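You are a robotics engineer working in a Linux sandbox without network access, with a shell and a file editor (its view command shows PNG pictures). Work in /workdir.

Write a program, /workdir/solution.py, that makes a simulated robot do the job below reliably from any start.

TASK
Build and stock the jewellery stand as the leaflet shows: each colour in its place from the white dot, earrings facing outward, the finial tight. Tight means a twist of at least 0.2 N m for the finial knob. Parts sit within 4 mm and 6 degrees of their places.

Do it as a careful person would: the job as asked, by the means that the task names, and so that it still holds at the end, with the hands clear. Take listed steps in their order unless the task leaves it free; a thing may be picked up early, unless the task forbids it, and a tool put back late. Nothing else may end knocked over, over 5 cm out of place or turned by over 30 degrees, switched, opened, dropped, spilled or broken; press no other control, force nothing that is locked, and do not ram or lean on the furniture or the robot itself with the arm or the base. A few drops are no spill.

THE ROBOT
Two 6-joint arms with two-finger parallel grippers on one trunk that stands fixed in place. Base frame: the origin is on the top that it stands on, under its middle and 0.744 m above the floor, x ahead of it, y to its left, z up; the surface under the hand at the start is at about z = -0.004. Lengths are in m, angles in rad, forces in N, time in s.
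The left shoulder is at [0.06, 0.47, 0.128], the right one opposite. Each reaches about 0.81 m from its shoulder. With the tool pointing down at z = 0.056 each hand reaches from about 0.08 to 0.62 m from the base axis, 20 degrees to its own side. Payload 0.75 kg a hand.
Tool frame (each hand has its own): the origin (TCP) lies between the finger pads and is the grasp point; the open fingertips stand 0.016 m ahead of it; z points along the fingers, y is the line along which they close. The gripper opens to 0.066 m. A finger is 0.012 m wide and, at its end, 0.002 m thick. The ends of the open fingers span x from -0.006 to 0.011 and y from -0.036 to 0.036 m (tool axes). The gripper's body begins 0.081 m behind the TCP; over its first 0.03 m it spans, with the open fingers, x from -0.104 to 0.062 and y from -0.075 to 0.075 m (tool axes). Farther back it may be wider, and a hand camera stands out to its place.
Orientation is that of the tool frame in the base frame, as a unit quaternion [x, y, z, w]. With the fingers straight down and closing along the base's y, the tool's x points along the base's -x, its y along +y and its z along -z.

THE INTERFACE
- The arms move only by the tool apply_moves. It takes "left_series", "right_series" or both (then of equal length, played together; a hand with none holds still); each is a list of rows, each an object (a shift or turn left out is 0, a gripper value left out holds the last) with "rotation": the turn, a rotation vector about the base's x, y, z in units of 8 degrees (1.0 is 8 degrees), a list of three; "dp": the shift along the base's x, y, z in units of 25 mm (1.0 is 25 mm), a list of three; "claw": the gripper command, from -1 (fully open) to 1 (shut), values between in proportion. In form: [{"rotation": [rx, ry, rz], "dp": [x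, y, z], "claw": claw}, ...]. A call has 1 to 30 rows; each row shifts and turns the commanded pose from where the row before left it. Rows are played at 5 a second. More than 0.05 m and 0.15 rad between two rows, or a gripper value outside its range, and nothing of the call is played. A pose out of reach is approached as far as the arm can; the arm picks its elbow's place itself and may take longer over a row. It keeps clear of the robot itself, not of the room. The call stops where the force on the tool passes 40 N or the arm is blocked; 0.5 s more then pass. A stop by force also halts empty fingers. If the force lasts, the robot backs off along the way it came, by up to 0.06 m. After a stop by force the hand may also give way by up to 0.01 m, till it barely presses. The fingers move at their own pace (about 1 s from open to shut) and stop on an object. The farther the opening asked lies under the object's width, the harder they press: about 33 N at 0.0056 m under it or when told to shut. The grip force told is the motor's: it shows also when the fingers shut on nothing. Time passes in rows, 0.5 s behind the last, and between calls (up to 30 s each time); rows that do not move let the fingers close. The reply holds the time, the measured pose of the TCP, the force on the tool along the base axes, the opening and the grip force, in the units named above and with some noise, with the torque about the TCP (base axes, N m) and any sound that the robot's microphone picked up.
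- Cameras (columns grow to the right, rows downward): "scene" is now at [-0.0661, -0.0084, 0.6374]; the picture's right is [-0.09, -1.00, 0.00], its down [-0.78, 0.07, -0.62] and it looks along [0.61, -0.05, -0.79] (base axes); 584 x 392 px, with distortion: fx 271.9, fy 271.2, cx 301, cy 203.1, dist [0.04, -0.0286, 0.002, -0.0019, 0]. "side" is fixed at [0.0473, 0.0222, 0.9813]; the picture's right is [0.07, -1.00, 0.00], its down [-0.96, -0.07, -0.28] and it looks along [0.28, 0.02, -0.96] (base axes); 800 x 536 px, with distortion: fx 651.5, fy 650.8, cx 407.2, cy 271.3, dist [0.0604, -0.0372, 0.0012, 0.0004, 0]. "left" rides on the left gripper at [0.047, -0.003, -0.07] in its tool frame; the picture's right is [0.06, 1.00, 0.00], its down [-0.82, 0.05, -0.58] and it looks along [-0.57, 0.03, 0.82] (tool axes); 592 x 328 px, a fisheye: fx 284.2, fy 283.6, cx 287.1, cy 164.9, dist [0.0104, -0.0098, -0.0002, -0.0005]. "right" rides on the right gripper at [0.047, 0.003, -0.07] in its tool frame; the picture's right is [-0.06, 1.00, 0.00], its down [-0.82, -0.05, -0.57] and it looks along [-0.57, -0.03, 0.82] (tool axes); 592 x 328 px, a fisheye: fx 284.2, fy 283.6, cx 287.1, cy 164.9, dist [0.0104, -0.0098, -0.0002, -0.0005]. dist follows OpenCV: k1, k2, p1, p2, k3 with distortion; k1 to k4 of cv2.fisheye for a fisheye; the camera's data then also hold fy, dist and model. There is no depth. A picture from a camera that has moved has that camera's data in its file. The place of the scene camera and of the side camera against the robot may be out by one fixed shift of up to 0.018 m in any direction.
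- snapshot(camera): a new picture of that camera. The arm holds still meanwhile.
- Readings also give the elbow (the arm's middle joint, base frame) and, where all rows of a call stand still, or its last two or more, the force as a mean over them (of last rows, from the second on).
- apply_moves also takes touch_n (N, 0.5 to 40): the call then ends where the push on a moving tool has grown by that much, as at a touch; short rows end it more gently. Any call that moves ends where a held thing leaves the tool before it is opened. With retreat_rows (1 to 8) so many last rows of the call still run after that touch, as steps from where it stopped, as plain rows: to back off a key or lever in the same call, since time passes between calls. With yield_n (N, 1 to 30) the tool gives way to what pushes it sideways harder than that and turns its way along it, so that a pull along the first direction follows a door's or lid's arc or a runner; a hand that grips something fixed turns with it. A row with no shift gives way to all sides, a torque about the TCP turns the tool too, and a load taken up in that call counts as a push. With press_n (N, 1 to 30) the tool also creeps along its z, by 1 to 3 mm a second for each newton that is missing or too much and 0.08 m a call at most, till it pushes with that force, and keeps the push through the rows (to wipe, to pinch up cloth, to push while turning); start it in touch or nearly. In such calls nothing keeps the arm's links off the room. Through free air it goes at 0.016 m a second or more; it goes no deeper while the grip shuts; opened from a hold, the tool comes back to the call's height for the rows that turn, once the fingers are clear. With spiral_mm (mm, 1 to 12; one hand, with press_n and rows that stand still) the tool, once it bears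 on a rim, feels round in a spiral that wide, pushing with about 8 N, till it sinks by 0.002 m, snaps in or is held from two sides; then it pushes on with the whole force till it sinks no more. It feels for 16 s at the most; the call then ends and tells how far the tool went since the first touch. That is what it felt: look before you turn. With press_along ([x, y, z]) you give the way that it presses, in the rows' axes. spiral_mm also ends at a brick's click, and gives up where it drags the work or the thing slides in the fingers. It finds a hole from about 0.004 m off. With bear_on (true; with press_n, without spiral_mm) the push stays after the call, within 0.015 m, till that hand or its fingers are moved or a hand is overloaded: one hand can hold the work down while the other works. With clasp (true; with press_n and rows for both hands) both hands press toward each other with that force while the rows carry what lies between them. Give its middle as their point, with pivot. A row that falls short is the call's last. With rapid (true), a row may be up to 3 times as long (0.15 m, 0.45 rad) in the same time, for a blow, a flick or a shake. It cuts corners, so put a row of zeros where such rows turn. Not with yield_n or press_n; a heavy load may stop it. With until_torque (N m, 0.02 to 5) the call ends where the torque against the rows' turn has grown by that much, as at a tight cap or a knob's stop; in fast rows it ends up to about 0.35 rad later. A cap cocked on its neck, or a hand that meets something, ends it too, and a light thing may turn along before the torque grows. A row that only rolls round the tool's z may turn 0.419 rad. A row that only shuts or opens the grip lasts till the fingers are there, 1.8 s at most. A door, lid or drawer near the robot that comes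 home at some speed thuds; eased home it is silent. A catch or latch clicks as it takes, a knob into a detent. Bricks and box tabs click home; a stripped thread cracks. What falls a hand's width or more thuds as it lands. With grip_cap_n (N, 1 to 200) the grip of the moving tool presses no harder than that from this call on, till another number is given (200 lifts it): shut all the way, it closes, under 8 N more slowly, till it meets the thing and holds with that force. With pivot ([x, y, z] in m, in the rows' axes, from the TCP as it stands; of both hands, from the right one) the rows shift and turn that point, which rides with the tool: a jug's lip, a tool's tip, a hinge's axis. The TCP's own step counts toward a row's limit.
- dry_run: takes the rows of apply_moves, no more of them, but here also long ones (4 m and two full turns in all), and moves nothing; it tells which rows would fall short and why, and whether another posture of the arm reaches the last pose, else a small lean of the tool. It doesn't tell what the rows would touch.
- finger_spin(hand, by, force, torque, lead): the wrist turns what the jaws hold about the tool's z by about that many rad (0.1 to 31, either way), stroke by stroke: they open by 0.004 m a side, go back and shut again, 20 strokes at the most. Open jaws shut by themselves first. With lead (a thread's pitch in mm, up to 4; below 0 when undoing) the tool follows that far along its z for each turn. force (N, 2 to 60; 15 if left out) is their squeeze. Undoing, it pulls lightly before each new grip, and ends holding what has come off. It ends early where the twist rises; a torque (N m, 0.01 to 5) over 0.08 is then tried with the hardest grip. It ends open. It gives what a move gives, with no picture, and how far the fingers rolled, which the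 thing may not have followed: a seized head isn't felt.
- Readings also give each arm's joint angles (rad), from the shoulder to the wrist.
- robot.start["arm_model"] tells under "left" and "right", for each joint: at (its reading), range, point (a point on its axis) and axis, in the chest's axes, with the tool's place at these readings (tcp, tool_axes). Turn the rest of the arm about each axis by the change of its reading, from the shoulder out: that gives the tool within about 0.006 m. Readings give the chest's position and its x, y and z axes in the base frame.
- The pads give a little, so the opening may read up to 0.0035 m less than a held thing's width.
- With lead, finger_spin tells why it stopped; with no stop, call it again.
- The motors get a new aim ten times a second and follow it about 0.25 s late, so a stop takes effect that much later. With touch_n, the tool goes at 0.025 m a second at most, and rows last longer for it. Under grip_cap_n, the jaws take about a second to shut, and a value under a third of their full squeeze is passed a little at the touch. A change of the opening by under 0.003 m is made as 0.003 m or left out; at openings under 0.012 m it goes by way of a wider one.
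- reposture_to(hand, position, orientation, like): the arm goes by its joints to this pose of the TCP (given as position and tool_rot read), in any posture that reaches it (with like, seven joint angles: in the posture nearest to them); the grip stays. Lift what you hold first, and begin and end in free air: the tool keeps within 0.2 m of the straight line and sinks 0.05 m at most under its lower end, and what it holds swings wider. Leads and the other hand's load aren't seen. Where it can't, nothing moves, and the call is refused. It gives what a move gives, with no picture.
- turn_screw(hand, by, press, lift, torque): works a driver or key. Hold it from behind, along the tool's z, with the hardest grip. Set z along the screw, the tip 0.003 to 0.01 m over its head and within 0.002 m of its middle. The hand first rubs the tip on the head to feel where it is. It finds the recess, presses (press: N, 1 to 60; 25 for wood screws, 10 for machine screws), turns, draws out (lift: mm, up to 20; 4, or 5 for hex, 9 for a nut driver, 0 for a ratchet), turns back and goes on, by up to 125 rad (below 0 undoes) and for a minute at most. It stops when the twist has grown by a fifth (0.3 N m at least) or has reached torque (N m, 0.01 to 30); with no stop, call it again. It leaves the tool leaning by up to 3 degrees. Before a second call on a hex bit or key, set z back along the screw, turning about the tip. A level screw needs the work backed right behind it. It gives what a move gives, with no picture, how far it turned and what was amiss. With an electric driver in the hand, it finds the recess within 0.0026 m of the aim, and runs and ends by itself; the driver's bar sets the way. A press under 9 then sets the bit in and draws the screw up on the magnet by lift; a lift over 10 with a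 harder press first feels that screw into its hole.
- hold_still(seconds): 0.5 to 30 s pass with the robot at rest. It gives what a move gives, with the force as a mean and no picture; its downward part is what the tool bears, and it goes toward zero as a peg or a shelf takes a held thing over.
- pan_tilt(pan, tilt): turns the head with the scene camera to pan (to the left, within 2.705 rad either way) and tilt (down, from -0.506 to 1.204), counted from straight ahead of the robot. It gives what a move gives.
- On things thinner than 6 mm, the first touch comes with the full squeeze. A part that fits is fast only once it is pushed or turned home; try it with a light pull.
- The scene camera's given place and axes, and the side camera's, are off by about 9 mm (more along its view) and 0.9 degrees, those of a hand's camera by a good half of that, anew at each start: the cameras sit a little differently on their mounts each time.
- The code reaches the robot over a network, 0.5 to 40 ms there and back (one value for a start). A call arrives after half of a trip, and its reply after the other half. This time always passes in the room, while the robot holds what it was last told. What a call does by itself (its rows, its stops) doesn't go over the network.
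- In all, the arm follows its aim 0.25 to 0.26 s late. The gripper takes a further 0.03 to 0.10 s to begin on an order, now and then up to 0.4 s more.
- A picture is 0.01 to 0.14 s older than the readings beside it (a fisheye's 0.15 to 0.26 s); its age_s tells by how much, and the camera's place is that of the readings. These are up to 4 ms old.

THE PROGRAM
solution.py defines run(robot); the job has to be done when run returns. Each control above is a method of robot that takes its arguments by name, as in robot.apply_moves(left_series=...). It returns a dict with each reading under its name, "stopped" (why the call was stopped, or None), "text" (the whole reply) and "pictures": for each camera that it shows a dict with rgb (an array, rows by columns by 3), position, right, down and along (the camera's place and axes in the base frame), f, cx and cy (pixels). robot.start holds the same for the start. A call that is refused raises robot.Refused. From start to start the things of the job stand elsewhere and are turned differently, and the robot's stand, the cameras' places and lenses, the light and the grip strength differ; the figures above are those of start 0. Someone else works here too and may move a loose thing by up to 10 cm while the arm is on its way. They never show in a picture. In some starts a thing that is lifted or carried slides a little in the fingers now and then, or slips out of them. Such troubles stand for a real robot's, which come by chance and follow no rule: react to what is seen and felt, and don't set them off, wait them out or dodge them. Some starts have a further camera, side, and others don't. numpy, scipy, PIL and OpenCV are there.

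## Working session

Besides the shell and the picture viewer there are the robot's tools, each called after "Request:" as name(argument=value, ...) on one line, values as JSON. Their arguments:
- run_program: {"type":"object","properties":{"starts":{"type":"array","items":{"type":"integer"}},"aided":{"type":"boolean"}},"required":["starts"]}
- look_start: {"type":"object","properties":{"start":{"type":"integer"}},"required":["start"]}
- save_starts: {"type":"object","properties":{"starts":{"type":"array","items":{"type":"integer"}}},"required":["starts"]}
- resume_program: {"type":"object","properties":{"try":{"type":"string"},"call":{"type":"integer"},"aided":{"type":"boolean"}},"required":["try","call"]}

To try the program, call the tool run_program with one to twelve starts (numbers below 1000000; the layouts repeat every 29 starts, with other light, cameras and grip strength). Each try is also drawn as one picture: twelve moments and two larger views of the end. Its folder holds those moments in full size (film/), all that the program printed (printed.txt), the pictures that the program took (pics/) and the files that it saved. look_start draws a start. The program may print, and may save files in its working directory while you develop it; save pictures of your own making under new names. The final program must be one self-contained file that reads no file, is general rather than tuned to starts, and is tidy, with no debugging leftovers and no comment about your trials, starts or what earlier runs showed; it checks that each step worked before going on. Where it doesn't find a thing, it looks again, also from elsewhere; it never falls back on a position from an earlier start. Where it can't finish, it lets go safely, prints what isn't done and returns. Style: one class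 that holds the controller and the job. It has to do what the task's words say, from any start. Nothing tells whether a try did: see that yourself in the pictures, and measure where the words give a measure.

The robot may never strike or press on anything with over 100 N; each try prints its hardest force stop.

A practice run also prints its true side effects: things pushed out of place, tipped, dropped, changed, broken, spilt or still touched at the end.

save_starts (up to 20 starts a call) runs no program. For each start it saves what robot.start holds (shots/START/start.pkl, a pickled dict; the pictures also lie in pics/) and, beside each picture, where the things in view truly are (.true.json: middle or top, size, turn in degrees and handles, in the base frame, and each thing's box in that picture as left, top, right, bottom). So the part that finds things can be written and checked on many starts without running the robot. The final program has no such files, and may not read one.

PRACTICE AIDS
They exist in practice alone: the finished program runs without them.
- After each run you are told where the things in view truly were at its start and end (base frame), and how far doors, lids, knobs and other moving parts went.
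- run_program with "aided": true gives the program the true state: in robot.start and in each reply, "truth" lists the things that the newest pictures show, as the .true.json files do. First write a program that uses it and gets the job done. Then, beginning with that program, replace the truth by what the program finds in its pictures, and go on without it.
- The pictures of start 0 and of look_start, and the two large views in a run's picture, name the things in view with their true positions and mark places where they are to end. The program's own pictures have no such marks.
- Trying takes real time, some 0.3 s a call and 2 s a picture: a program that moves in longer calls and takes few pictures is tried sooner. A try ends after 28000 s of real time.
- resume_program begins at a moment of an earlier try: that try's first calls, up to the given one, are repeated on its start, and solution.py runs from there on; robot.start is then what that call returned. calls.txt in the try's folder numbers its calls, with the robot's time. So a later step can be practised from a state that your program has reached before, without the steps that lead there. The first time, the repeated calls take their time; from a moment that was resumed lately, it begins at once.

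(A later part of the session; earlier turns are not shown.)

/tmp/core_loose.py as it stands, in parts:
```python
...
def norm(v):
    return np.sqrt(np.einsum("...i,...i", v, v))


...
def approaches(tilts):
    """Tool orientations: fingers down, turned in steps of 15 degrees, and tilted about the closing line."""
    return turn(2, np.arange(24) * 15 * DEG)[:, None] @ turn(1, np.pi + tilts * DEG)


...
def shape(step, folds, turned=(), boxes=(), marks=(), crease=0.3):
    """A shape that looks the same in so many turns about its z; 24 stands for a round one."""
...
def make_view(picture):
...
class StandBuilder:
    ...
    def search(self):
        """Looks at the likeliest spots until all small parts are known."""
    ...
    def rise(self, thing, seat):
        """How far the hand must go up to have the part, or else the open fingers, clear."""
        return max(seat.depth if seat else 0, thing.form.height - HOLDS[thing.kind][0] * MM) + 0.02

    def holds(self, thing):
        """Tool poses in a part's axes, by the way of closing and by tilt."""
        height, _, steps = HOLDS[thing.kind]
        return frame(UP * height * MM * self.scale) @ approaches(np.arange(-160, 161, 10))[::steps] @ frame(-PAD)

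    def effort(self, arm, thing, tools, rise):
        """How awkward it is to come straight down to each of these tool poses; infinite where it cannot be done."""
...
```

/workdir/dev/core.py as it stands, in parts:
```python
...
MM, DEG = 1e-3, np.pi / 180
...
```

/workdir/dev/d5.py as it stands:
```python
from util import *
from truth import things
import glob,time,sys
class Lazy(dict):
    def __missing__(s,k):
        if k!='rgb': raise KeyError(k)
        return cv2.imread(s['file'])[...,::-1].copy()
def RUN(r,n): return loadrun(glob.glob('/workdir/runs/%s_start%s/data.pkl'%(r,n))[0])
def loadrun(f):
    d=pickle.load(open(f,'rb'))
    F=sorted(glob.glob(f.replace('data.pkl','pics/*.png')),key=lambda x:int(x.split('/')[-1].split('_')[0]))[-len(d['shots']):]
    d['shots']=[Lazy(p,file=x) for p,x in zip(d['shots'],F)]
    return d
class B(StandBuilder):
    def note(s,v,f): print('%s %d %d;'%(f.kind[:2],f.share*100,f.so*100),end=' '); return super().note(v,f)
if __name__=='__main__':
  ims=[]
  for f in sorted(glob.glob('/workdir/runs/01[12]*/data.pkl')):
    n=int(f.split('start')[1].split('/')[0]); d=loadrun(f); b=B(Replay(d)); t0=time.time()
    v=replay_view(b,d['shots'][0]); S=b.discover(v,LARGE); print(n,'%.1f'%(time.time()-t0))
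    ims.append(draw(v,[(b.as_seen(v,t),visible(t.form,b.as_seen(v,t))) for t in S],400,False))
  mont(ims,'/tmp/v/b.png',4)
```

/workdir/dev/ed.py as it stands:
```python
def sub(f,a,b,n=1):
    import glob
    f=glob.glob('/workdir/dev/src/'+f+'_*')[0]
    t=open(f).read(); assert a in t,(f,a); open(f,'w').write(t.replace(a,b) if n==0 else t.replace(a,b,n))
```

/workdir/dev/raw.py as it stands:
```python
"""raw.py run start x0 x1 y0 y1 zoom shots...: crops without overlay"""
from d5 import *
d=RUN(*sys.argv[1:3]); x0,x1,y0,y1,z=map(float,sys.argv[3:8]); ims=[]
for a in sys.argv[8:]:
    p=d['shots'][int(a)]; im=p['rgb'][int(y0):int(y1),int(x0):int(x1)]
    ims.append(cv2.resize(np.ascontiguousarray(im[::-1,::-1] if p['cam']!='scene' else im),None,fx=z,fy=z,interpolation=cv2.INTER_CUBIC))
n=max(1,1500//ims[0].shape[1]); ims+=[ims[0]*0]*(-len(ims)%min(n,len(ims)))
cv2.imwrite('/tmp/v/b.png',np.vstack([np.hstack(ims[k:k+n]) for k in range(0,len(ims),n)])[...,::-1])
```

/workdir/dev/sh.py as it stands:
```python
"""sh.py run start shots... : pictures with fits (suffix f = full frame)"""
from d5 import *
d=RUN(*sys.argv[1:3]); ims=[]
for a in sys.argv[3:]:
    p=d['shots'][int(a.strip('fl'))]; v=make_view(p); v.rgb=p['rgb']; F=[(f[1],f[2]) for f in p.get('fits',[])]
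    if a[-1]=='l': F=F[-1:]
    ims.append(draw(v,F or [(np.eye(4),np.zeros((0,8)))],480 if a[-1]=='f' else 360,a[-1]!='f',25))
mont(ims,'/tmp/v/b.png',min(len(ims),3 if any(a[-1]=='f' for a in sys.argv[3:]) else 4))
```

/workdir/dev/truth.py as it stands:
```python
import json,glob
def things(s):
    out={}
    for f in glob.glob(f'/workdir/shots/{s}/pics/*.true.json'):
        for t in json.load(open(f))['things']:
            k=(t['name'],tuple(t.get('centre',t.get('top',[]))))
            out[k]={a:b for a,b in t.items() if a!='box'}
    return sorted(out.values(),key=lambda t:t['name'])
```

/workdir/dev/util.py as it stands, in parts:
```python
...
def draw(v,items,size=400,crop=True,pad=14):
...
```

```bash
cd /workdir/runs; grep -n -B42 -m1 "does not go home" 022_start37/log.txt | cut -c1-170; echo; grep -n -B22 -m1 "does not go home" 022_start56/log.txt | cut -c1-170
```

```text
136-213 t406 INSERT 0.015
137-214 t406   see card 0.75/0.76 len243 sur1.1  [-0.7 -0.1  0.  -0.4  0.7  0.1] #71
138-214 t406   see base 0.69/0.69 len516 sur0.3  [-0.1 -0.1 -0.1 -0.   0.   0. ] #71
139-215 t408   feel  [-0.3  1.7 -0.1] F [ 0. -0.  2.] o2.7 rel [ 0.   2.  24.9] tilt 0.3
140-216 t408   see base 0.77/0.80 len456 sur2.3  [ 0.1 -0.3 -0.   0.   0.  -0.1] #72
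141-217 t410   settle  [0.2 1.  0.9] F [ 1. -0.  3.] o2.7 rel [ 0.5  1.2 19.9] tilt 0.2
142-218 t411   settle  [ 0.1  1.1 -0.2] F [-1.  3.  0.] o2.7 rel [ 0.4  1.5 18.8] tilt 0.4
143-219 t412   settle  [-0.1  0.  -0.2] F [-0.  0. -1.] o2.7 rel [ 0.1  0.  18.9] tilt 0.0
144-220 t414   sink  [-0.2 -1.1  0.2] F [-0. -1.  2.] o2.7 rel [-0.2 -1.4 15.1] tilt 0.2
145-221 t415   sink  [ 0.7 -0.  -0.8] F [-0. -1.  2.] o2.7 rel [ 0.6 -0.2 10.3] tilt 0.2
146-222 t417   sink  [ 1.  -0.6 -0.6] F [-0. -0.  2.] o2.7 rel [ 1.6 -0.8  0.8] tilt 0.2
147-223 t419   sink  [ 0.1 -0.5  3.7] F [-1.  1. 13.] o2.7 rel [ 1.8 -1.4  0.5] tilt 0.3
148-224 t419   see card 0.69/0.65 len150 sur2.3  [ 0.  -0.1  0.1  0.1  0.1  0.2] #73
149-225 t420   let_go  [0.6 1.  0.1] F [-1.  2. -1.] o2.7 rel [ 2.1 -0.2  0.6] tilt 0.1
150-226 t421   fingers 15.9 0.1
151-227 t424   above  [ 0.4 -0.6 -0.3] F [ 0.  0. -3.] o15.9 
152-228 t424   see card 0.52 len264 sur0.8  [ 0.   0.   0.   0.1  0.9 -0.7] #74
153-228 t424 STATE red card
154-230 t428   see card 0.87 len199 sur0.7  [ 0.1  0.4  0.3  0.2 -0.1 -0. ] #75
155-230 t428 PICK card red left tilt -0
156-232 t431   see card 0.77/0.78 len264 sur0.8  [-0.1 -0.2  0.   0.1  0.   0.2] #76
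157-233 t433   settle  [-1.8  0.1 -0.4] F [0. 0. 3.] o15.9 
158-234 t434   settle  [-0.6  0.6 -0. ] F [-3.  0. -1.] o15.9 
159-235 t436   settle  [-0.1  0.2  0.1] F [ 2. -1. -1.] o15.9 
160-236 t436   see card 0.79/0.79 len283 sur0.6  [ 0.2 -0.   0.   0.   0.  -0.1] #77
161-237 t438   settle  [0.4 0.2 0.2] F [0. 0. 3.] o15.9 
162-238 t438   see card 0.74 len326 sur0.9  [-0.  -0.   0.1  0.1  0.  -0. ] #78
163-239 t439   fingers 2.7 27.6
164-240 t441   above  [-0.  -0.7  1.7] F [ 1.  0. -4.] o2.7 
165-241 t445 INSERT 0.015
166-242 t445   see card 0.78/0.78 len198 sur1.0  [-0.  -0.1  0.2 -0.4  0.  -0.4] #79
167-242 t445   see base 0.77/0.77 len558 sur0.9  [ 0.2  0.2 -0.1  0.   0.   0. ] #79
168-243 t447   feel  [-0.1 -1.4  2.5] F [ 1. -5.  0.] o2.7 rel [ 0.3 -1.8 27.5] tilt 0.4
169-244 t447   see base 0.76/0.77 len482 sur0.6  [ 0.  -0.1  0.   0.  -0.  -0. ] #80
170-245 t448   settle  [-0.2 -0.4 -0.5] F [-0. -1.  3.] o2.7 rel [-0.4 -0.1 18.5] tilt 0.3
171-246 t450   sink  [ 0.4  0.3 -1.3] F [ 0. -1.  2.] o2.7 rel [-0.1  0.2 13.2] tilt 0.4
172-247 t451   sink  [ 0.5 -0.3 -0.3] F [ 0. -0.  2.] o2.7 rel [ 0.1 -0.4  8.9] tilt 0.3
173-248 t453   sink  [0.6 0.5 1.2] F [-0.  1.  7.] o2.7 rel [ 0.8 -0.2  1.1] tilt 0.2
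174-249 t455   sink  [ 1.6 -1.5  3.8] F [ 1. -1. 12.] o2.7 rel [ 2.8 -2.3  0.9] tilt 0.6
175-250 t457   sink  [ 2.7 -2.9  5.4] F [ 2. -2. 15.] o2.7 rel [ 4.3 -4.3  0.4] tilt 1.2
176-251 t457   see card 0.50/0.47 len148 sur1.5  [ 0.  -0.   0.1  0.1  0.1 -0.1] #81
177-252 t459   above  [ 0.9 -0.9  1.7] F [-0. -0. -3.] o2.7 rel [ 5.2 -5.2 37. ] tilt 1.3
178:252 t459 TROUBLE red card it does not go home

151-216 t397   see card 0.78/0.79 len294 sur1.7  [-0.1 -0.7  0.  -0.1 -0.1 -0.7] #72
152-217 t399   settle  [-0.5 -0.9 -1.2] F [-0. -0.  3.] o15.9 
153-218 t401   settle  [-0.4 -0.6  0.2] F [ 3. -1. -1.] o15.9 
154-219 t401   see card 0.65/0.71 len308 sur0.7 MOVED [ 0.9 -0.1 -0.   0.   0.  -0.1] #73
155-220 t403   settle  [-0.7  0.5 -1.1] F [0. 1. 3.] o15.9 
156-221 t404   settle  [ 1.5 -0.3  0.9] F [-3.  1. -2.] o15.9 
157-222 t405   settle  [0.7 0.1 0.1] F [ 0. -0.  1.] o15.9 
158-223 t405   see card 0.70 len365 sur0.6  [-0.   0.1 -0.   0.   0.   0. ] #74
159-224 t406   fingers 2.7 32.7
160-225 t409   above  [ 0.3 -1.7  0.9] F [ 1. -0. -4.] o2.7 
161-226 t412 INSERT 0.015
162-227 t412   see card 0.71/0.76 len272 sur1.1  [-1.   0.4  0.   0.1  0.7 -0.2] #75
163-227 t412   see base 0.71/0.70 len578 sur1.5  [ 0.2  0.7  0.3  0.1 -0.1  0.1] #75
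164-228 t414   feel  [ 0.4  1.1 -1. ] F [ 4. -4. -0.] o2.7 rel [ 0.3  1.  24. ] tilt 0.2
165-229 t414   see base 0.70/0.71 len506 sur0.6  [-0.1 -0.1 -0.  -0.   0.   0. ] #76
166-230 t416   settle  [-0.1  0.1 -1.6] F [0. 0. 2.] o2.7 rel [-0.5  0.4 17.4] tilt 0.4
167-231 t417   sink  [-0.2  0.3 -0. ] F [ 0. -0.  2.] o2.7 rel [-0.6  0.5 13.3] tilt 0.3
168-232 t419   sink  [-0.2  0.3  0.5] F [ 0. -0.  3.] o2.7 rel [-0.7  0.6  9.9] tilt 0.4
169-233 t421   sink  [-0.8  0.2  1.2] F [ 1. -0.  3.] o2.7 rel [-1.4  0.8  2. ] tilt 0.3
170-234 t422   sink  [0.2 0.2 2.3] F [1. 0. 6.] o2.7 rel [-0.8  0.8  0.3] tilt 0.1
171-235 t422   see card 0.43/0.56 len170 sur1.0 MOVED [ 6.6  0.1  2.3  0.1 -9.5  0.8] #77
172-236 t425   above  [-0.3  0.2  1.3] F [-0. -1. -3.] o2.7 rel [-3.6 -5.2 38.6] tilt 9.6
173:236 t425 TROUBLE red card it does not go home
```

```bash
cd /workdir/runs; awk '/STATE yellow card/{f=1} f{print; n++} n>62{exit}' 022_start49/log.txt | cut -c1-150
```

```text
155 t314 STATE yellow card
157 t318   see card 0.81 len187 sur1.9  [ 0.6  0.1  0.7  0.4  0.1 -0.1] #57
157 t318 PICK card yellow left tilt 10
159 t321   see card 0.84/0.85 len229 sur0.8  [-0.1  0.5  0.1  0.1  0.  -0. ] #58
160 t323   settle  [ 0.6  0.3 -1.6] F [-0.  1.  3.] o16.2 
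161 t324   settle  [0.1 0.2 0.3] F [ 1. -1. -3.] o16.2 
162 t324   see card 0.71/0.71 len198 sur0.3  [ 0.  -0.1  0.  -0.  -0.1  0. ] #59
163 t326   settle  [ 0.7 -0.6 -0.8] F [-1. -0.  3.] o16.2 
164 t327   settle  [ 0.3  0.7 -0. ] F [ 4. -3. -2.] o16.2 
165 t329   settle  [ 0.2 -0.3  0.7] F [ 3. -2. -1.] o16.2 
166 t329   see card 0.67 len235 sur0.6  [ 0.   0.1  0.  -0.  -0.  -0.1] #60
167 t330   fingers 2.5 32.7
168 t332   above  [-0.5  0.   0.5] F [ 1. -0. -4.] o2.5 
169 t337 INSERT 0.015
170 t337   see card 0.87/0.87 len196 sur2.7  [ 2.4  2.9  0.4  2.6 -1.9 -0.6] #61
170 t337   see base 0.75/0.76 len531 sur0.6  [-0.3 -0.3 -0.  -0.   0.1  0. ] #61
171 t338   feel  [ 0.8 -0.3  3. ] F [ 0. -2.  2.] o2.5 rel [ 1.1 -0.5 27.2] tilt 0.3
172 t338   see base 0.70/0.74 len535 sur0.9  [ 0.1  0.1 -0.   0.  -0.  -0. ] #62
173 t340   settle  [ 0.8 -0.4  2.5] F [ 1. -1.  2.] o2.5 rel [ 1.1 -0.7 20.8] tilt 0.3
174 t341   settle  [ 0.6 -0.2  0.1] F [-1.  2.  1.] o2.5 rel [ 0.7 -0.2 18.4] tilt 0.1
175 t343   sink  [ 0.1 -0.3  1. ] F [ 0. -1.  3.] o2.5 rel [ 0.8 -0.3 15.3] tilt 0.1
176 t344   sink  [ 0.2 -0.2  0.2] F [ 3. -5.  7.] o2.5 rel [ 1.  -0.5 11.5] tilt 0.2
177 t346   sink  [ 0.7 -1.5  4. ] F [ 1. -0.  8.] o2.5 rel [ 1.6 -2.3 11.6] tilt 0.6
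178 t347   sink  [ 0.5 -0.7  3.3] F [ 2. -2.  8.] o2.5 rel [ 1.3 -1.3 10.4] tilt 0.4
179 t349   sink  [ 0.5 -0.7  3.9] F [ 2. -1.  8.] o2.5 rel [ 1.3 -1.3 10.3] tilt 0.4
180 t351   sink  [ 0.1 -1.   6.7] F [ 1. -1.  9.] o2.5 rel [ 1.6 -2.8  8. ] tilt 0.9
181 t352   sink  [0. 0. 4.] F [0. 1. 8.] o2.5 rel [ 1.6 -2.8  8. ] tilt 0.9
182 t354   sink  [ 0.2 -0.8  4.4] F [ 1. -1.  9.] o2.5 rel [ 1.9 -4.   6.4] tilt 1.2
183 t355   sink  [ 0.1 -1.1  3.5] F [ 1. -1.  9.] o2.5 rel [ 2.  -4.3  5.9] tilt 1.3
184 t357   sink  [ 0.1 -1.6  5.6] F [ 0. -1. 10.] o2.5 rel [ 2.  -5.   5.5] tilt 1.4
185 t359   sink  [ 0.1 -1.6  7.3] F [ 0. -1.  9.] o2.5 rel [ 2.1 -5.1  4.8] tilt 1.5
186 t359   see card 0.72/0.76 len133 sur1.4  [-0.1 -0.  -0.1  0.1 -0.1  0.1] #63
187 t361   above  [-0.6  1.4 -6.1] F [ 0.  0. -3.] o2.5 rel [ 1.2 -2.7 29.2] tilt 0.6
187 t361 TROUBLE yellow card it does not go home
187 t361 STATE yellow card
190 t372   see base 0.74/0.74 len922 sur1.0  [ 0.6  1.1 -0.2  0.  -0.1 -0.1] #64
192 t383 INSERT 0.015
193 t383   see card 0.65/0.76 len196 sur0.5 MOVED [ 2.5 -0.1  1.8 -0.1 -2.3  0.2] #65
193 t383   see base 0.70/0.70 len561 sur1.0  [ 0.4 -0.  -0.1  0.  -0.  -0. ] #65
194 t385   feel  [0.1 0.3 0.5] F [-5.  7. -1.] o2.5 rel [ 0.2  0.6 24.7] tilt 0.2
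195 t385   see base 0.72/0.72 len541 sur0.6  [ 0.1 -0.   0.1  0.   0.   0. ] #66
196 t386   settle  [0.  0.2 1.1] F [ 1. -1.  2.] o2.5 rel [ 0.2  0.1 19.3] tilt 0.2
197 t388   sink  [-0.3 -0.1  1.7] F [ 1. -1.  6.] o2.5 rel [-0.2 -0.  17. ] tilt 0.1
198 t389   sink  [-0.4 -0.5  2.7] F [ 2. -3.  8.] o2.5 rel [-0.2 -0.5 15.7] tilt 0.3
199 t391   sink  [-0.2 -0.7  4. ] F [ 1. -1.  8.] o2.5 rel [-0.1 -0.8 15.7] tilt 0.3
200 t392   sink  [-0.2 -0.9  4.5] F [ 1. -2.  8.] o2.5 rel [-0.1 -1.1 15.8] tilt 0.4
201 t394   feel  [ 1.2 -1.4  1.3] F [ 1. -1. -1.] o2.5 rel [ 1.2 -2.6 23.1] tilt 0.5
202 t395   settle  [ 0.4  0.2 -0.7] F [ 1. -1.  1.] o2.5 rel [ 0.5  0.2 17.5] tilt 0.1
203 t397   sink  [-0.3 -1.4  3.9] F [ 2. -2.  7.] o2.5 rel [ 0.3 -1.6 17.4] tilt 0.4
204 t398   sink  [-0.2 -1.   3.8] F [ 1. -2.  8.] o2.5 rel [ 0.3 -1.2 16.8] tilt 0.3
205 t400   feel  [ 0.6  1.  -2.1] F [-0.  1. -3.] o2.5 rel [ 0.9  0.3 20.6] tilt 0.2
206 t401   settle  [ 0.3  0.5 -0.1] F [ 3. -5.  1.] o2.5 rel [-0.2  1.  18.2] tilt 0.2
207 t402   sink  [-0.8  0.5  0.9] F [-1.  3.  2.] o2.5 rel [-1.1  1.8 15.1] tilt 0.4
208 t404   sink  [-0.6 -1.   3.8] F [ 2. -2.  7.] o2.5 rel [-0.9 -0.2 15. ] tilt 0.2
209 t405   sink  [-0.4 -1.2  4.3] F [ 2. -3.  9.] o2.5 rel [-0.8 -0.6 14.8] tilt 0.4
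210 t407   feel  [ 0.1  0.2 -0.4] F [-1.  1. -2.] o2.5 rel [-0.8 -0.2 20.4] tilt 0.5
211 t408   settle  [ 0.5  0.4 -0.8] F [-1.  1.  1.] o2.5 rel [ 0.4 -0.3 17.5] tilt 0.2
212 t410   sink  [ 0.2 -1.   3.7] F [ 2. -3.  8.] o2.5 rel [ 0.7 -1.7 17.3] tilt 0.3
213 t411   sink  [ 0.2 -0.6  2.5] F [ 3. -3.  8.] o2.5 rel [ 0.7 -1.2 15.3] tilt 0.3
214 t413   sink  [ 0.3 -1.4  3.7] F [ 1. -2.  9.] o2.5 rel [ 1.  -2.3 15. ] tilt 0.5
215 t414   sink  [ 0.3 -1.4  4.3] F [ 2. -2.  9.] o2.5 rel [ 0.9 -2.2 14.8] tilt 0.5
216 t415   feel  [-0.3  0.8 -1.9] F [ 0.  1. -2.] o2.5 rel [ 0.5 -1.  18.9] tilt 0.1
217 t417   settle  [-0.5  0.9 -0.5] F [ 3. -6.  1.] o2.5 rel [ 0.1  1.8 17.7] tilt 0.2
```

```bash
cd /workdir/dev; python - <<'E'
from d5 import *
d=RUN('022',49)
for k in range(57,72):
    p=d['shots'][k]; T=[t for t in p['truth'] if 'card' in t['name']]
    tcp=np.array(p['read']['left_position'])
    t=min(T,key=lambda t:norm(np.array(t['centre'])-tcp))
    print(k,p['tag'][-30:],{a:b for a,b in t.items() if a not in('name','box','boxes')})
E
python raw.py 022 49 240 340 10 230 3 60 61 62 63 65 66 67 68 69 70
```

```text
57 fit_next/is_there/look_at/snap {'centre': [0.199, 0.404, 0.031], 'size': [0.038, 0.005, 0.057], 'yaw': -93.0, 'tilt': 2, 'foot_top_z': [0.002, 0.059]}
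58 st/fit_next/pick/approach/snap {'centre': [0.199, 0.404, 0.031], 'size': [0.038, 0.005, 0.057], 'yaw': -93.0, 'tilt': 2, 'foot_top_z': [0.002, 0.059]}
59 st/fit_next/pick/approach/snap {'centre': [0.199, 0.404, 0.031], 'size': [0.038, 0.005, 0.057], 'yaw': -93.0, 'tilt': 2, 'foot_top_z': [0.002, 0.059]}
60 ork/persist/fit_next/pick/snap {'centre': [0.199, 0.404, 0.031], 'size': [0.038, 0.005, 0.057], 'yaw': -93.0, 'tilt': 2, 'foot_top_z': [0.002, 0.059]}
61 sist/fit_next/insert/feel/snap {'centre': [0.264, 0.022, 0.074], 'size': [0.038, 0.005, 0.057], 'yaw': 5.0, 'tilt': 1, 'foot_top_z': [0.045, 0.102]}
62 sist/fit_next/insert/feel/snap {'centre': [0.265, 0.011, 0.062], 'size': [0.038, 0.005, 0.057], 'yaw': 6.0, 'tilt': 3, 'foot_top_z': [0.033, 0.091]}
63 k/persist/fit_next/insert/snap {'centre': [0.266, 0.014, 0.043], 'size': [0.038, 0.005, 0.057], 'yaw': 6.0, 'tilt': 44, 'foot_top_z': [0.018, 0.068]}
64 /fit_next/confirm/look_at/snap {'centre': [0.272, 0.489, 0.303], 'size': [0.038, 0.005, 0.057], 'yaw': 9.0, 'tilt': 21, 'foot_top_z': [0.269, 0.337]}
65 sist/fit_next/insert/feel/snap {'centre': [0.265, 0.022, 0.071], 'size': [0.038, 0.005, 0.057], 'yaw': 6.0, 'tilt': 3, 'foot_top_z': [0.042, 0.1]}
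66 sist/fit_next/insert/feel/snap {'centre': [0.264, 0.012, 0.057], 'size': [0.038, 0.005, 0.057], 'yaw': 5.0, 'tilt': 5, 'foot_top_z': [0.028, 0.087]}
67 sist/fit_next/insert/feel/snap {'centre': [0.263, 0.022, 0.062], 'size': [0.038, 0.005, 0.057], 'yaw': 5.0, 'tilt': 4, 'foot_top_z': [0.032, 0.092]}
68 sist/fit_next/insert/feel/snap {'centre': [0.268, 0.011, 0.055], 'size': [0.038, 0.005, 0.057], 'yaw': 6.0, 'tilt': 3, 'foot_top_z': [0.026, 0.084]}
69 sist/fit_next/insert/feel/snap {'centre': [0.265, 0.024, 0.057], 'size': [0.038, 0.005, 0.057], 'yaw': 5.0, 'tilt': 2, 'foot_top_z': [0.028, 0.087]}
70 sist/fit_next/insert/feel/snap {'centre': [0.265, 0.011, 0.059], 'size': [0.038, 0.005, 0.057], 'yaw': 5.0, 'tilt': 3, 'foot_top_z': [0.03, 0.089]}
71 k/persist/fit_next/insert/snap {'centre': [0.265, 0.016, 0.04], 'size': [0.038, 0.005, 0.057], 'yaw': 6.0, 'tilt': 47, 'foot_top_z': [0.017, 0.063]}
```

View /tmp/v/b.png

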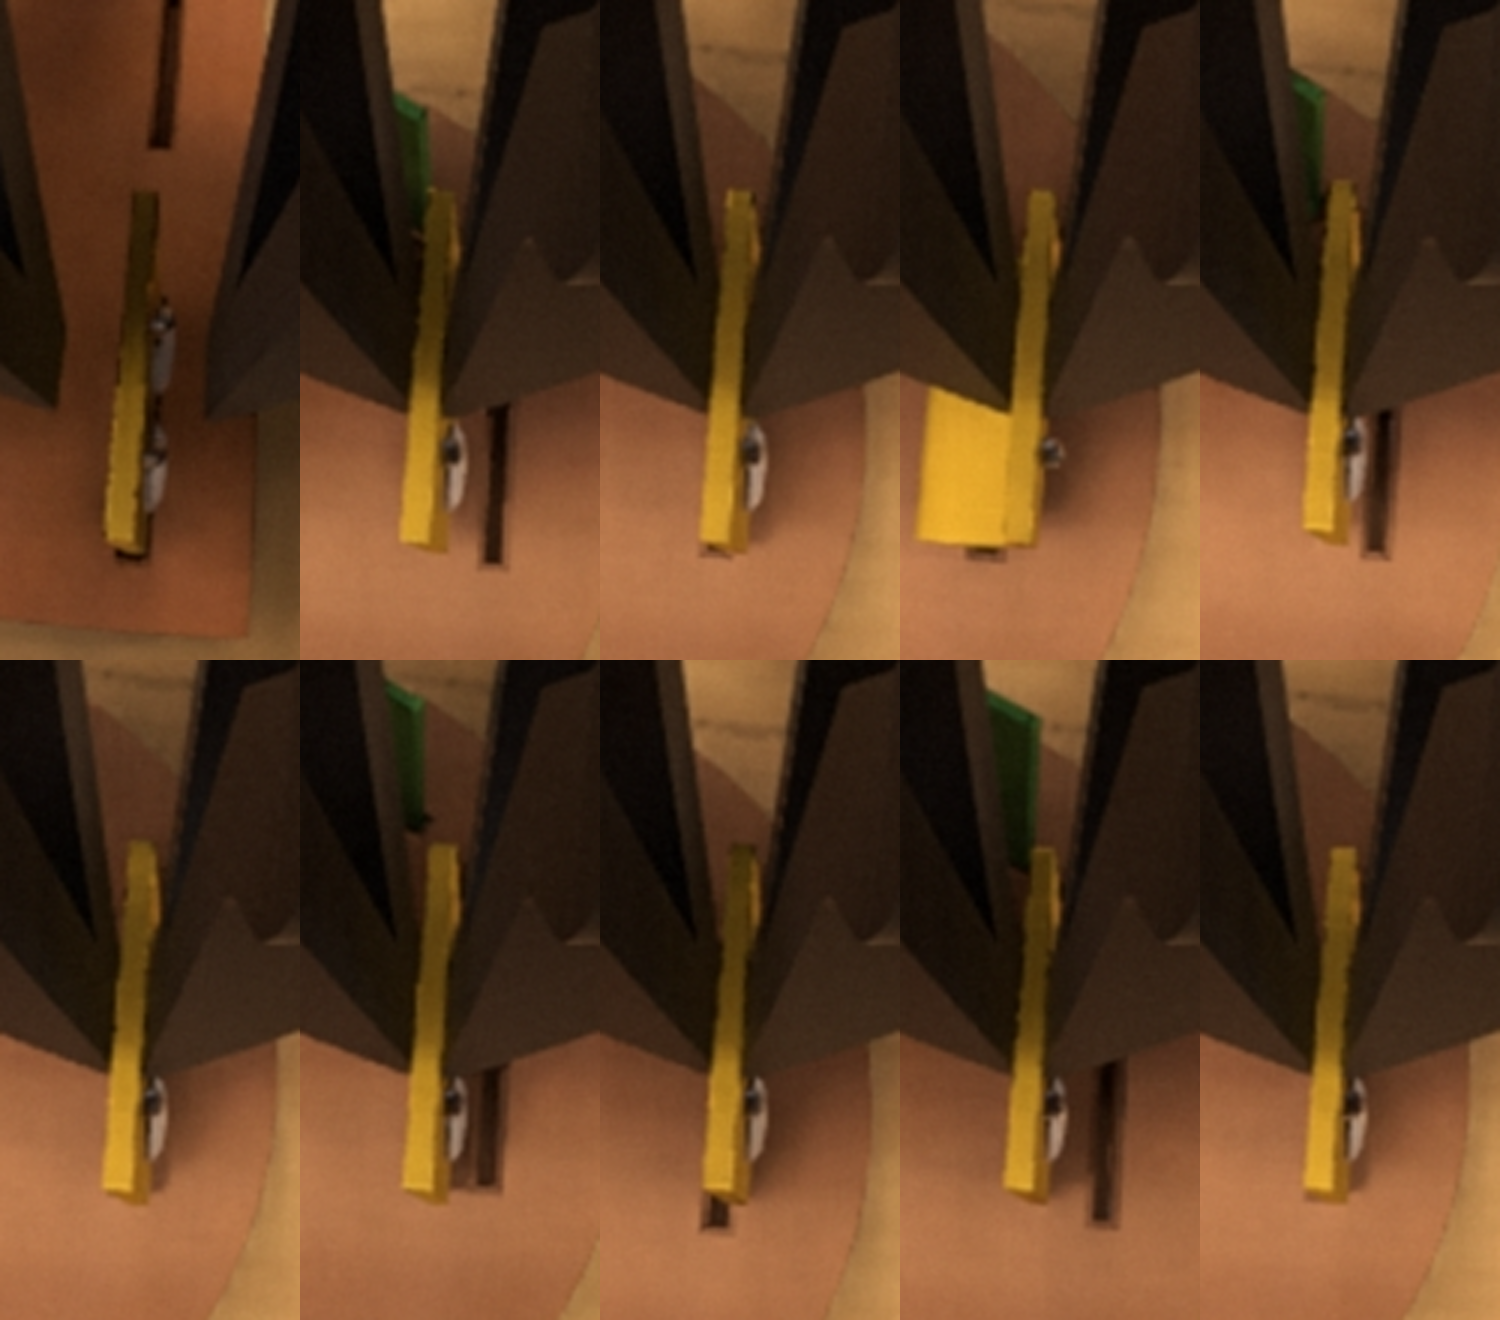

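```bash
cd /workdir/dev; python - <<'E'
from d5 import *
ims=[]
for n,ks in ((49,(60,61,65,69)),(56,(74,75,77)),(37,(79,))):
  d=RUN('022',n)
  for k in ks:
    p=d['shots'][k]; v=make_view(p); v.rgb=p['rgb']; F=[(f[1],f[2]) for f in p['fits'] if f[0]=='card']
    im=draw(v,F,760,True,12); ims.append(np.pad(im,((0,770-im.shape[0]),(0,3),(0,0))))
cv2.imwrite('/tmp/v/b.png',np.hstack(ims)[...,::-1])
E
cat /workdir/runs/022_start49/printed.txt | tail -20; ls /workdir/runs/022_start49
```

```text
yellow card: it does not go home; post: it is not where it was seen; tier: its place has moved; tier: its place has moved; tier: its place has moved; tier: its place has moved; tier: its place has moved; tier: its place has moved; tier: its place has moved; Stopped at: tier (its place has moved). Not done: tier, cone, cone, cone, cone, yellow ring, red ring, teal ring, white ring, sign, finial, tightening the finial.
fitted 7 cpu 40
calls.txt
core_used.py
data.pkl
film
film.png
log.txt
pics
printed.txt
solution.py
state_100.pkl
state_127.pkl
state_155.pkl
state_187.pkl
state_296.pkl
state_323.pkl
state_350.pkl
state_356.pkl
state_386.pkl
state_404.pkl
state_412.pkl
state_421.pkl
state_428.pkl
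state_436.pkl
state_443.pkl
state_72.pkl
```

View /tmp/v/b.png

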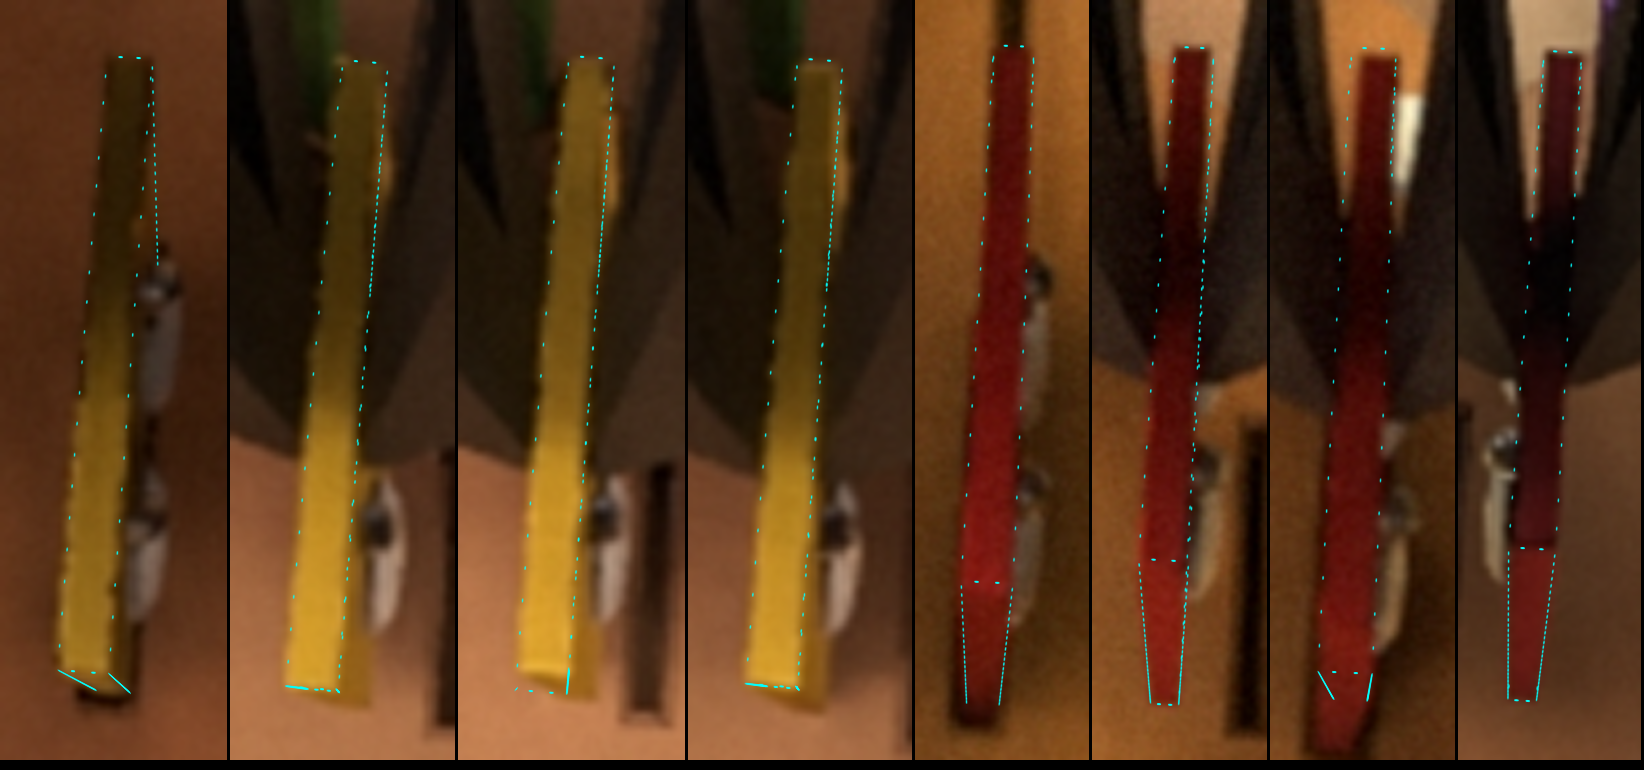

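```bash
cd /workdir/dev; grep -h -A1 "INSERT 0.015" ../runs/022*/log.txt | grep "see card" | cut -d' ' -f3- | head -70; python - <<'E'
from d5 import *
d=RUN('022',49)
for k in range(71,100,3):
    p=d['shots'][k]; T=[t for t in p['truth'] if 'card' in t['name']]
    if not T: continue
    t=min(T,key=lambda t:norm(np.array(t['centre'])-[.265,.016,.04]))
    print(k,p['tag'][-30:],{a:b for a,b in t.items() if a not in('name','box','boxes')})
E
python sh.py 022 49 71f 72f 76f 77f 83f 84f
```

```text
  see card 0.94/0.94 len144 sur0.4  [ 0.   0.2 -0.2  0.3 -0.  -0.1] #43
  see card 0.64/0.70 len306 sur1.4  [ 0.5 -0.8  0.5 -1.  -0.4  0.8] #51
  see card 0.82/0.81 len219 sur0.7  [ 0.2 -0.  -0.1 -0.3 -0.1  0.2] #38
  see card 0.80/0.84 len209 sur1.2  [ 0.1 -0.1  0.6 -0.2 -0.3 -0.1] #46
  see card 0.74/0.73 len210 sur1.1  [-0.4 -0.3 -0.   0.1  0.3  0.1] #54
  see card 0.76/0.76 len211 sur0.7  [-0.  -0.4  0.3 -0.4 -0.2  0.1] #62
  see card 0.72/0.72 len213 sur1.0  [ 0.2  0.1  0.1 -0.2  0.1  0.2] #70
  see card 0.71/0.74 len213 sur1.2  [-0.4  0.2  0.1 -0.2  0.5 -0.1] #78
  see card 0.73/0.76 len196 sur0.9  [ 0.1 -0.5  0.3 -0.3  0.2  0.1] #39
  see card 0.88/0.88 len212 sur0.7  [ 0.2 -0.2  0.2 -0.4 -0.3 -0.1] #47
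  see card 0.86/0.81 len182 sur0.8  [ 0.8 -0.1 -0.1 -0.1 -0.4 -0.1] #55
  see card 0.76/0.78 len185 sur0.7  [ 0.8  0.2 -0.1  0.2 -0.7  0.1] #63
  see card 0.75/0.76 len243 sur1.1  [-0.7 -0.1  0.  -0.4  0.7  0.1] #71
  see card 0.78/0.78 len198 sur1.0  [-0.  -0.1  0.2 -0.4  0.  -0.4] #79
  see card 0.70/0.81 len187 sur2.5 MOVED [-0.9  0.4 -0.   0.6  0.2 -0.5] #83
  see card 0.42/0.59 len239 sur1.2 MOVED [-0.8 -0.9 -0.6 -1.  -0.   1.1] #87
  see card 0.83/0.84 len211 sur1.0  [ 0.4  0.3  0.1  0.4  0.1 -0.1] #56
  see card 0.82/0.83 len217 sur0.9  [ 0.1 -0.4  0.3 -0.5 -0.2 -0.3] #64
  see card 0.89/0.87 len230 sur0.5  [ 0.5  0.2 -0.1  0.2 -0.4 -0.1] #72
  see card 0.85/0.86 len209 sur1.0  [ 0.5 -0.3  0.5 -0.3 -0.3 -0.1] #80
  see card 0.67/0.70 len209 sur0.7  [-0.   0.2  0.3  0.3  0.1  0. ] #88
  see card 0.80/0.79 len219 sur0.6  [-0.5  0.5 -0.1  0.6  0.4  0.1] #96
  see card 0.61/0.64 len181 sur0.6  [-0.2 -0.5 -0.1 -0.5  0.3 -0.2] #37
  see card 0.78/0.78 len183 sur0.4  [ 0.2 -0.1  0.   0.  -0.2 -0.1] #45
  see card 0.69/0.72 len189 sur0.8  [-0.7 -0.1 -0.  -0.3  0.4 -0.2] #53
  see card 0.87/0.87 len196 sur2.7  [ 2.4  2.9  0.4  2.6 -1.9 -0.6] #61
  see card 0.65/0.76 len196 sur0.5 MOVED [ 2.5 -0.1  1.8 -0.1 -2.3  0.2] #65
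  see card 0.55/0.59 len194 sur0.7  [-0.   0.5  0.   0.6  0.1 -0.4] #77
  see card 0.67/0.65 len182 sur0.6  [-0.5  0.3  0.2  0.3  0.5 -0.1] #85
  see card 0.81/0.81 len156 sur0.9  [ 0.  -0.3  0.1  0.1 -0.   0.2] #43
  see card 0.79/0.78 len167 sur0.5  [-0.  -0.6  0.  -0.4  0.   0.1] #51
  see card 0.80/0.78 len196 sur1.0  [ 0.4 -0.2 -0.1 -0.6 -0.4  0.2] #59
  see card 0.76/0.77 len224 sur1.4  [ 0.4 -0.5  0.3 -0.6  0.3  0.2] #67
  see card 0.80/0.80 len179 sur1.0  [ 0.  -0.6  0.5 -0.7  0.2 -0.1] #75
  see card 0.79/0.79 len168 sur0.9  [-0.3 -0.2  0.4 -0.3  0.   0.2] #83
  see card 0.86/0.85 len288 sur1.4  [-0.1 -0.7  0.5 -0.5  0.6 -0.1] #35
  see card 0.87/0.88 len217 sur0.9  [ 0.1 -0.1  0.1 -0.2 -0.5 -0.2] #43
  see card 0.86/0.87 len221 sur0.7  [ 0.3 -0.3  0.3 -0.3 -0.4 -0.2] #51
  see card 0.70/0.70 len234 sur0.8  [-0.2 -0.5  0.2 -0.5  0.5  0.1] #59
  see card 0.59/0.61 len213 sur0.6  [ 0.1 -0.1  0.2  0.   0.   0.1] #67
  see card 0.71/0.76 len272 sur1.1  [-1.   0.4  0.   0.1  0.7 -0.2] #75
  see card 0.59/0.69 len183 sur1.4 MOVED [-6.5  0.2  0.7  0.5  8.2  0.2] #79
  see card 0.74/0.75 len204 sur1.6  [ 2.   0.2 -0.7  0.2 -1.3  0.2] #83
71 k/persist/fit_next/insert/snap {'centre': [0.265, 0.016, 0.04], 'size': [0.038, 0.005, 0.057], 'yaw': 6.0, 'tilt': 47, 'foot_top_z': [0.017, 0.063]}
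74 st/fit_next/pick/approach/snap {'centre': [0.27, 0.013, 0.039], 'size': [0.038, 0.005, 0.057], 'yaw': 6.0, 'tilt': 12, 'foot_top_z': [0.007, 0.071]}
77 sist/fit_next/insert/feel/snap {'centre': [0.27, 0.013, 0.039], 'size': [0.038, 0.005, 0.057], 'yaw': 6.0, 'tilt': 12, 'foot_top_z': [0.007, 0.071]}
80 k/persist/fit_next/insert/snap {'centre': [0.27, 0.013, 0.039], 'size': [0.038, 0.005, 0.057], 'yaw': 6.0, 'tilt': 12, 'foot_top_z': [0.007, 0.071]}
83 st/fit_next/pick/approach/snap {'centre': [0.27, 0.013, 0.039], 'size': [0.038, 0.005, 0.057], 'yaw': 6.0, 'tilt': 12, 'foot_top_z': [0.007, 0.071]}
86 sist/fit_next/insert/feel/snap {'centre': [0.27, 0.013, 0.039], 'size': [0.038, 0.005, 0.057], 'yaw': 6.0, 'tilt': 12, 'foot_top_z': [0.007, 0.071]}
89 /is_there/confirm/look_at/snap {'centre': [0.27, 0.013, 0.039], 'size': [0.038, 0.005, 0.057], 'yaw': 6.0, 'tilt': 12, 'foot_top_z': [0.007, 0.071]}
92 st/fit_next/pick/approach/snap {'centre': [0.27, 0.013, 0.039], 'size': [0.038, 0.005, 0.057], 'yaw': 6.0, 'tilt': 12, 'foot_top_z': [0.007, 0.071]}
95 sist/fit_next/insert/feel/snap {'centre': [0.27, 0.013, 0.039], 'size': [0.038, 0.005, 0.057], 'yaw': 6.0, 'tilt': 12, 'foot_top_z': [0.007, 0.071]}
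98 k/persist/fit_next/insert/snap {'centre': [0.27, 0.013, 0.039], 'size': [0.038, 0.005, 0.057], 'yaw': 6.0, 'tilt': 12, 'foot_top_z': [0.007, 0.071]}
```

View /tmp/v/b.png

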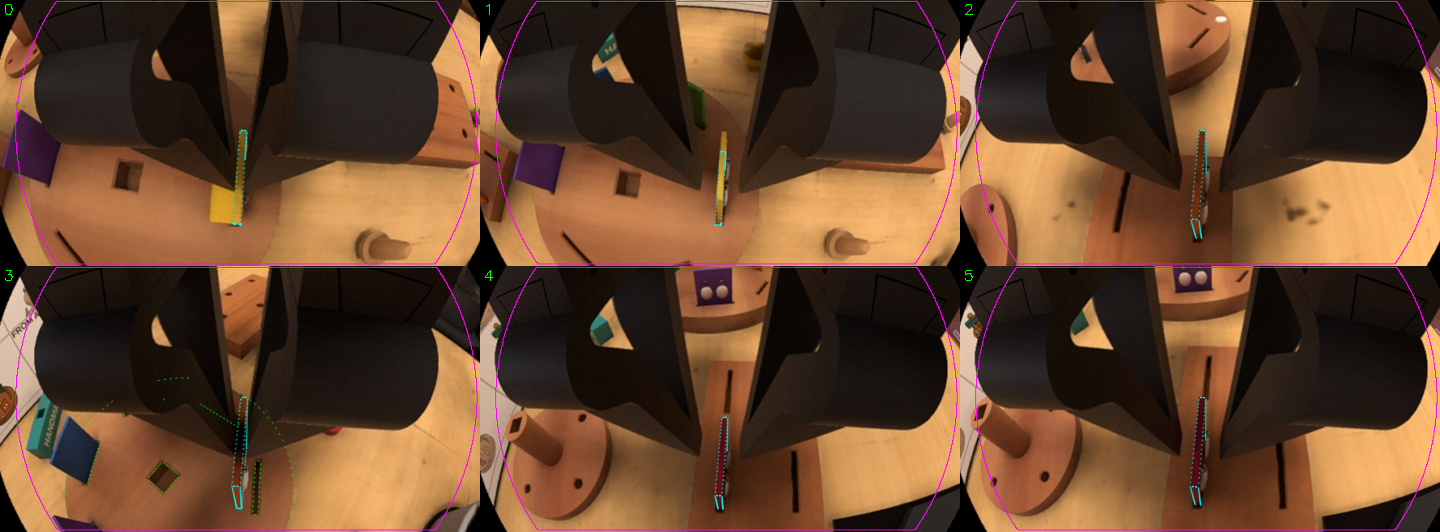

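```bash
cd /workdir/dev; python - <<'E'
import re,glob,numpy as np
R=[]
for f in glob.glob('../runs/022*/log.txt'):
    prev=None
    for l in open(f):
        m=re.search(r'(\w+) +\[(.*?)\] F \[(.*?)\] o\S+ rel \[(.*?)\]',l)
        if 'INSERT' in l: depth=float(l.split()[-1])*1e3
        if m:
            miss,F,rel=(np.array(x.split(),float) for x in m.groups()[1:])
            if m[1]=='sink': R.append((prev-rel[2],F[2],rel[2],depth,miss[2]))
            prev=rel[2]
R=np.array(R)
free=R[(R[:,2]>2.5)&((R[:,2]<R[:,3]-3)|(R[:,2]>R[:,3]+3))]
print(len(free),np.unique(free[:,1],return_counts=True)); f=free[free[:,1]<6]; print(f[:,4].mean(),f[:,4].std(),np.sort(f[:,4])[[0,1,2,-3,-2,-1]])
b=R[(R[:,2]<1.5)]; 
for lo,hi in((-3,0),(0,1),(1,2),(2,3),(3,4),(4,5),(5,9)):
    k=b[(b[:,4]>=lo)&(b[:,4]<hi)]; print(lo,hi,np.sort(k[:,1]))
print(np.sort(b[b[:,1]>5,2]))
E
grep -c " feel " ../runs/022*/log.txt; grep -c INSERT ../runs/022*/log.txt
```

```text
97 (array([ 1.,  2.,  3.,  5.,  6.,  7.,  8.,  9., 10., 11., 12.]), array([ 4, 53, 15,  3,  1,  3,  8,  5,  3,  1,  1]))
0.6093333333333333 1.3746440347312543 [-4.2 -2.7 -2.4  3.4  3.6  4. ]
-3 0 [1. 2. 2. 2. 2. 2. 4. 5.]
0 1 [2. 2. 2. 3. 3. 3. 4. 4. 5. 5. 7.]
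1 2 [ 2.  3.  3.  3.  4.  4.  4.  6.  7.  9. 10.]
2 3 [ 3.  3.  3.  4.  5.  6.  6.  6.  6.  7.  8.  9.  9. 10. 13. 13. 13. 14.]
3 4 [ 5.  5.  6.  7.  8. 10. 10. 12. 12. 12. 12. 12. 12. 13. 13. 14. 14. 14.
 15. 16. 18.]
4 5 [ 5.  7.  8.  9. 10. 11. 12. 17.]
5 9 [ 7.  8.  9.  9.  9.  9.  9. 10. 10. 11. 12. 12. 13. 15. 15. 15. 15. 16.
 16. 16. 16. 16. 17. 17. 17. 17. 18. 18. 18. 19.]
[0.1 0.1 0.1 0.1 0.1 0.1 0.2 0.2 0.2 0.2 0.2 0.2 0.2 0.2 0.3 0.3 0.3 0.3
 0.3 0.3 0.4 0.4 0.4 0.4 0.4 0.5 0.5 0.5 0.5 0.5 0.5 0.5 0.5 0.6 0.6 0.6
 0.6 0.6 0.6 0.6 0.6 0.6 0.6 0.7 0.7 0.7 0.7 0.7 0.7 0.7 0.7 0.7 0.7 0.7
 0.8 0.8 0.8 0.8 0.8 0.8 0.9 0.9 0.9 0.9 0.9 0.9 0.9 0.9 1.1 1.1 1.2 1.2
 1.2 1.3]
../runs/022_start30/log.txt:0
../runs/022_start32/log.txt:2
../runs/022_start34/log.txt:7
../runs/022_start37/log.txt:10
../runs/022_start39/log.txt:8
../runs/022_start49/log.txt:24
../runs/022_start52/log.txt:9
../runs/022_start56/log.txt:9
../runs/022_start30/log.txt:0
../runs/022_start32/log.txt:3
../runs/022_start34/log.txt:14
../runs/022_start37/log.txt:17
../runs/022_start39/log.txt:15
../runs/022_start49/log.txt:16
../runs/022_start52/log.txt:14
../runs/022_start56/log.txt:16
```

```bash
cd /workdir/dev; cp -r src src_ctx4
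python - <<'E'
from ed import sub
# holds from which the camera sees the part's foot
sub('7','''        costs = np.array([self.effort(arm, thing, pose @ holds, self.rise(thing, seat)) for arm in self.arms])
''','''        costs = np.array([self.effort(arm, thing, pose @ holds, self.rise(thing, seat)) for arm in self.arms])
        costs += 1.5 * (holds[..., 2, 0] * (thing.kind != "ring") > 0.05)
''')
E
python - <<'E'
from util import *
for t in (-10,0,10): h=approaches(np.array([t]))[0,0]; print(t,h[2,0],np.arcsin(h[2,0])/DEG, 'down in tool', -h[2,:3])
E
```

```text
-10 -0.17364817766693028 -9.999999999999995 down in tool [ 0.17 -0.    0.98]
0 -1.2246467991473532e-16 -7.016709298534876e-15 down in tool [ 0. -0.  1.]
10 0.17364817766693003 9.99999999999998 down in tool [-0.17 -0.    0.98]
```

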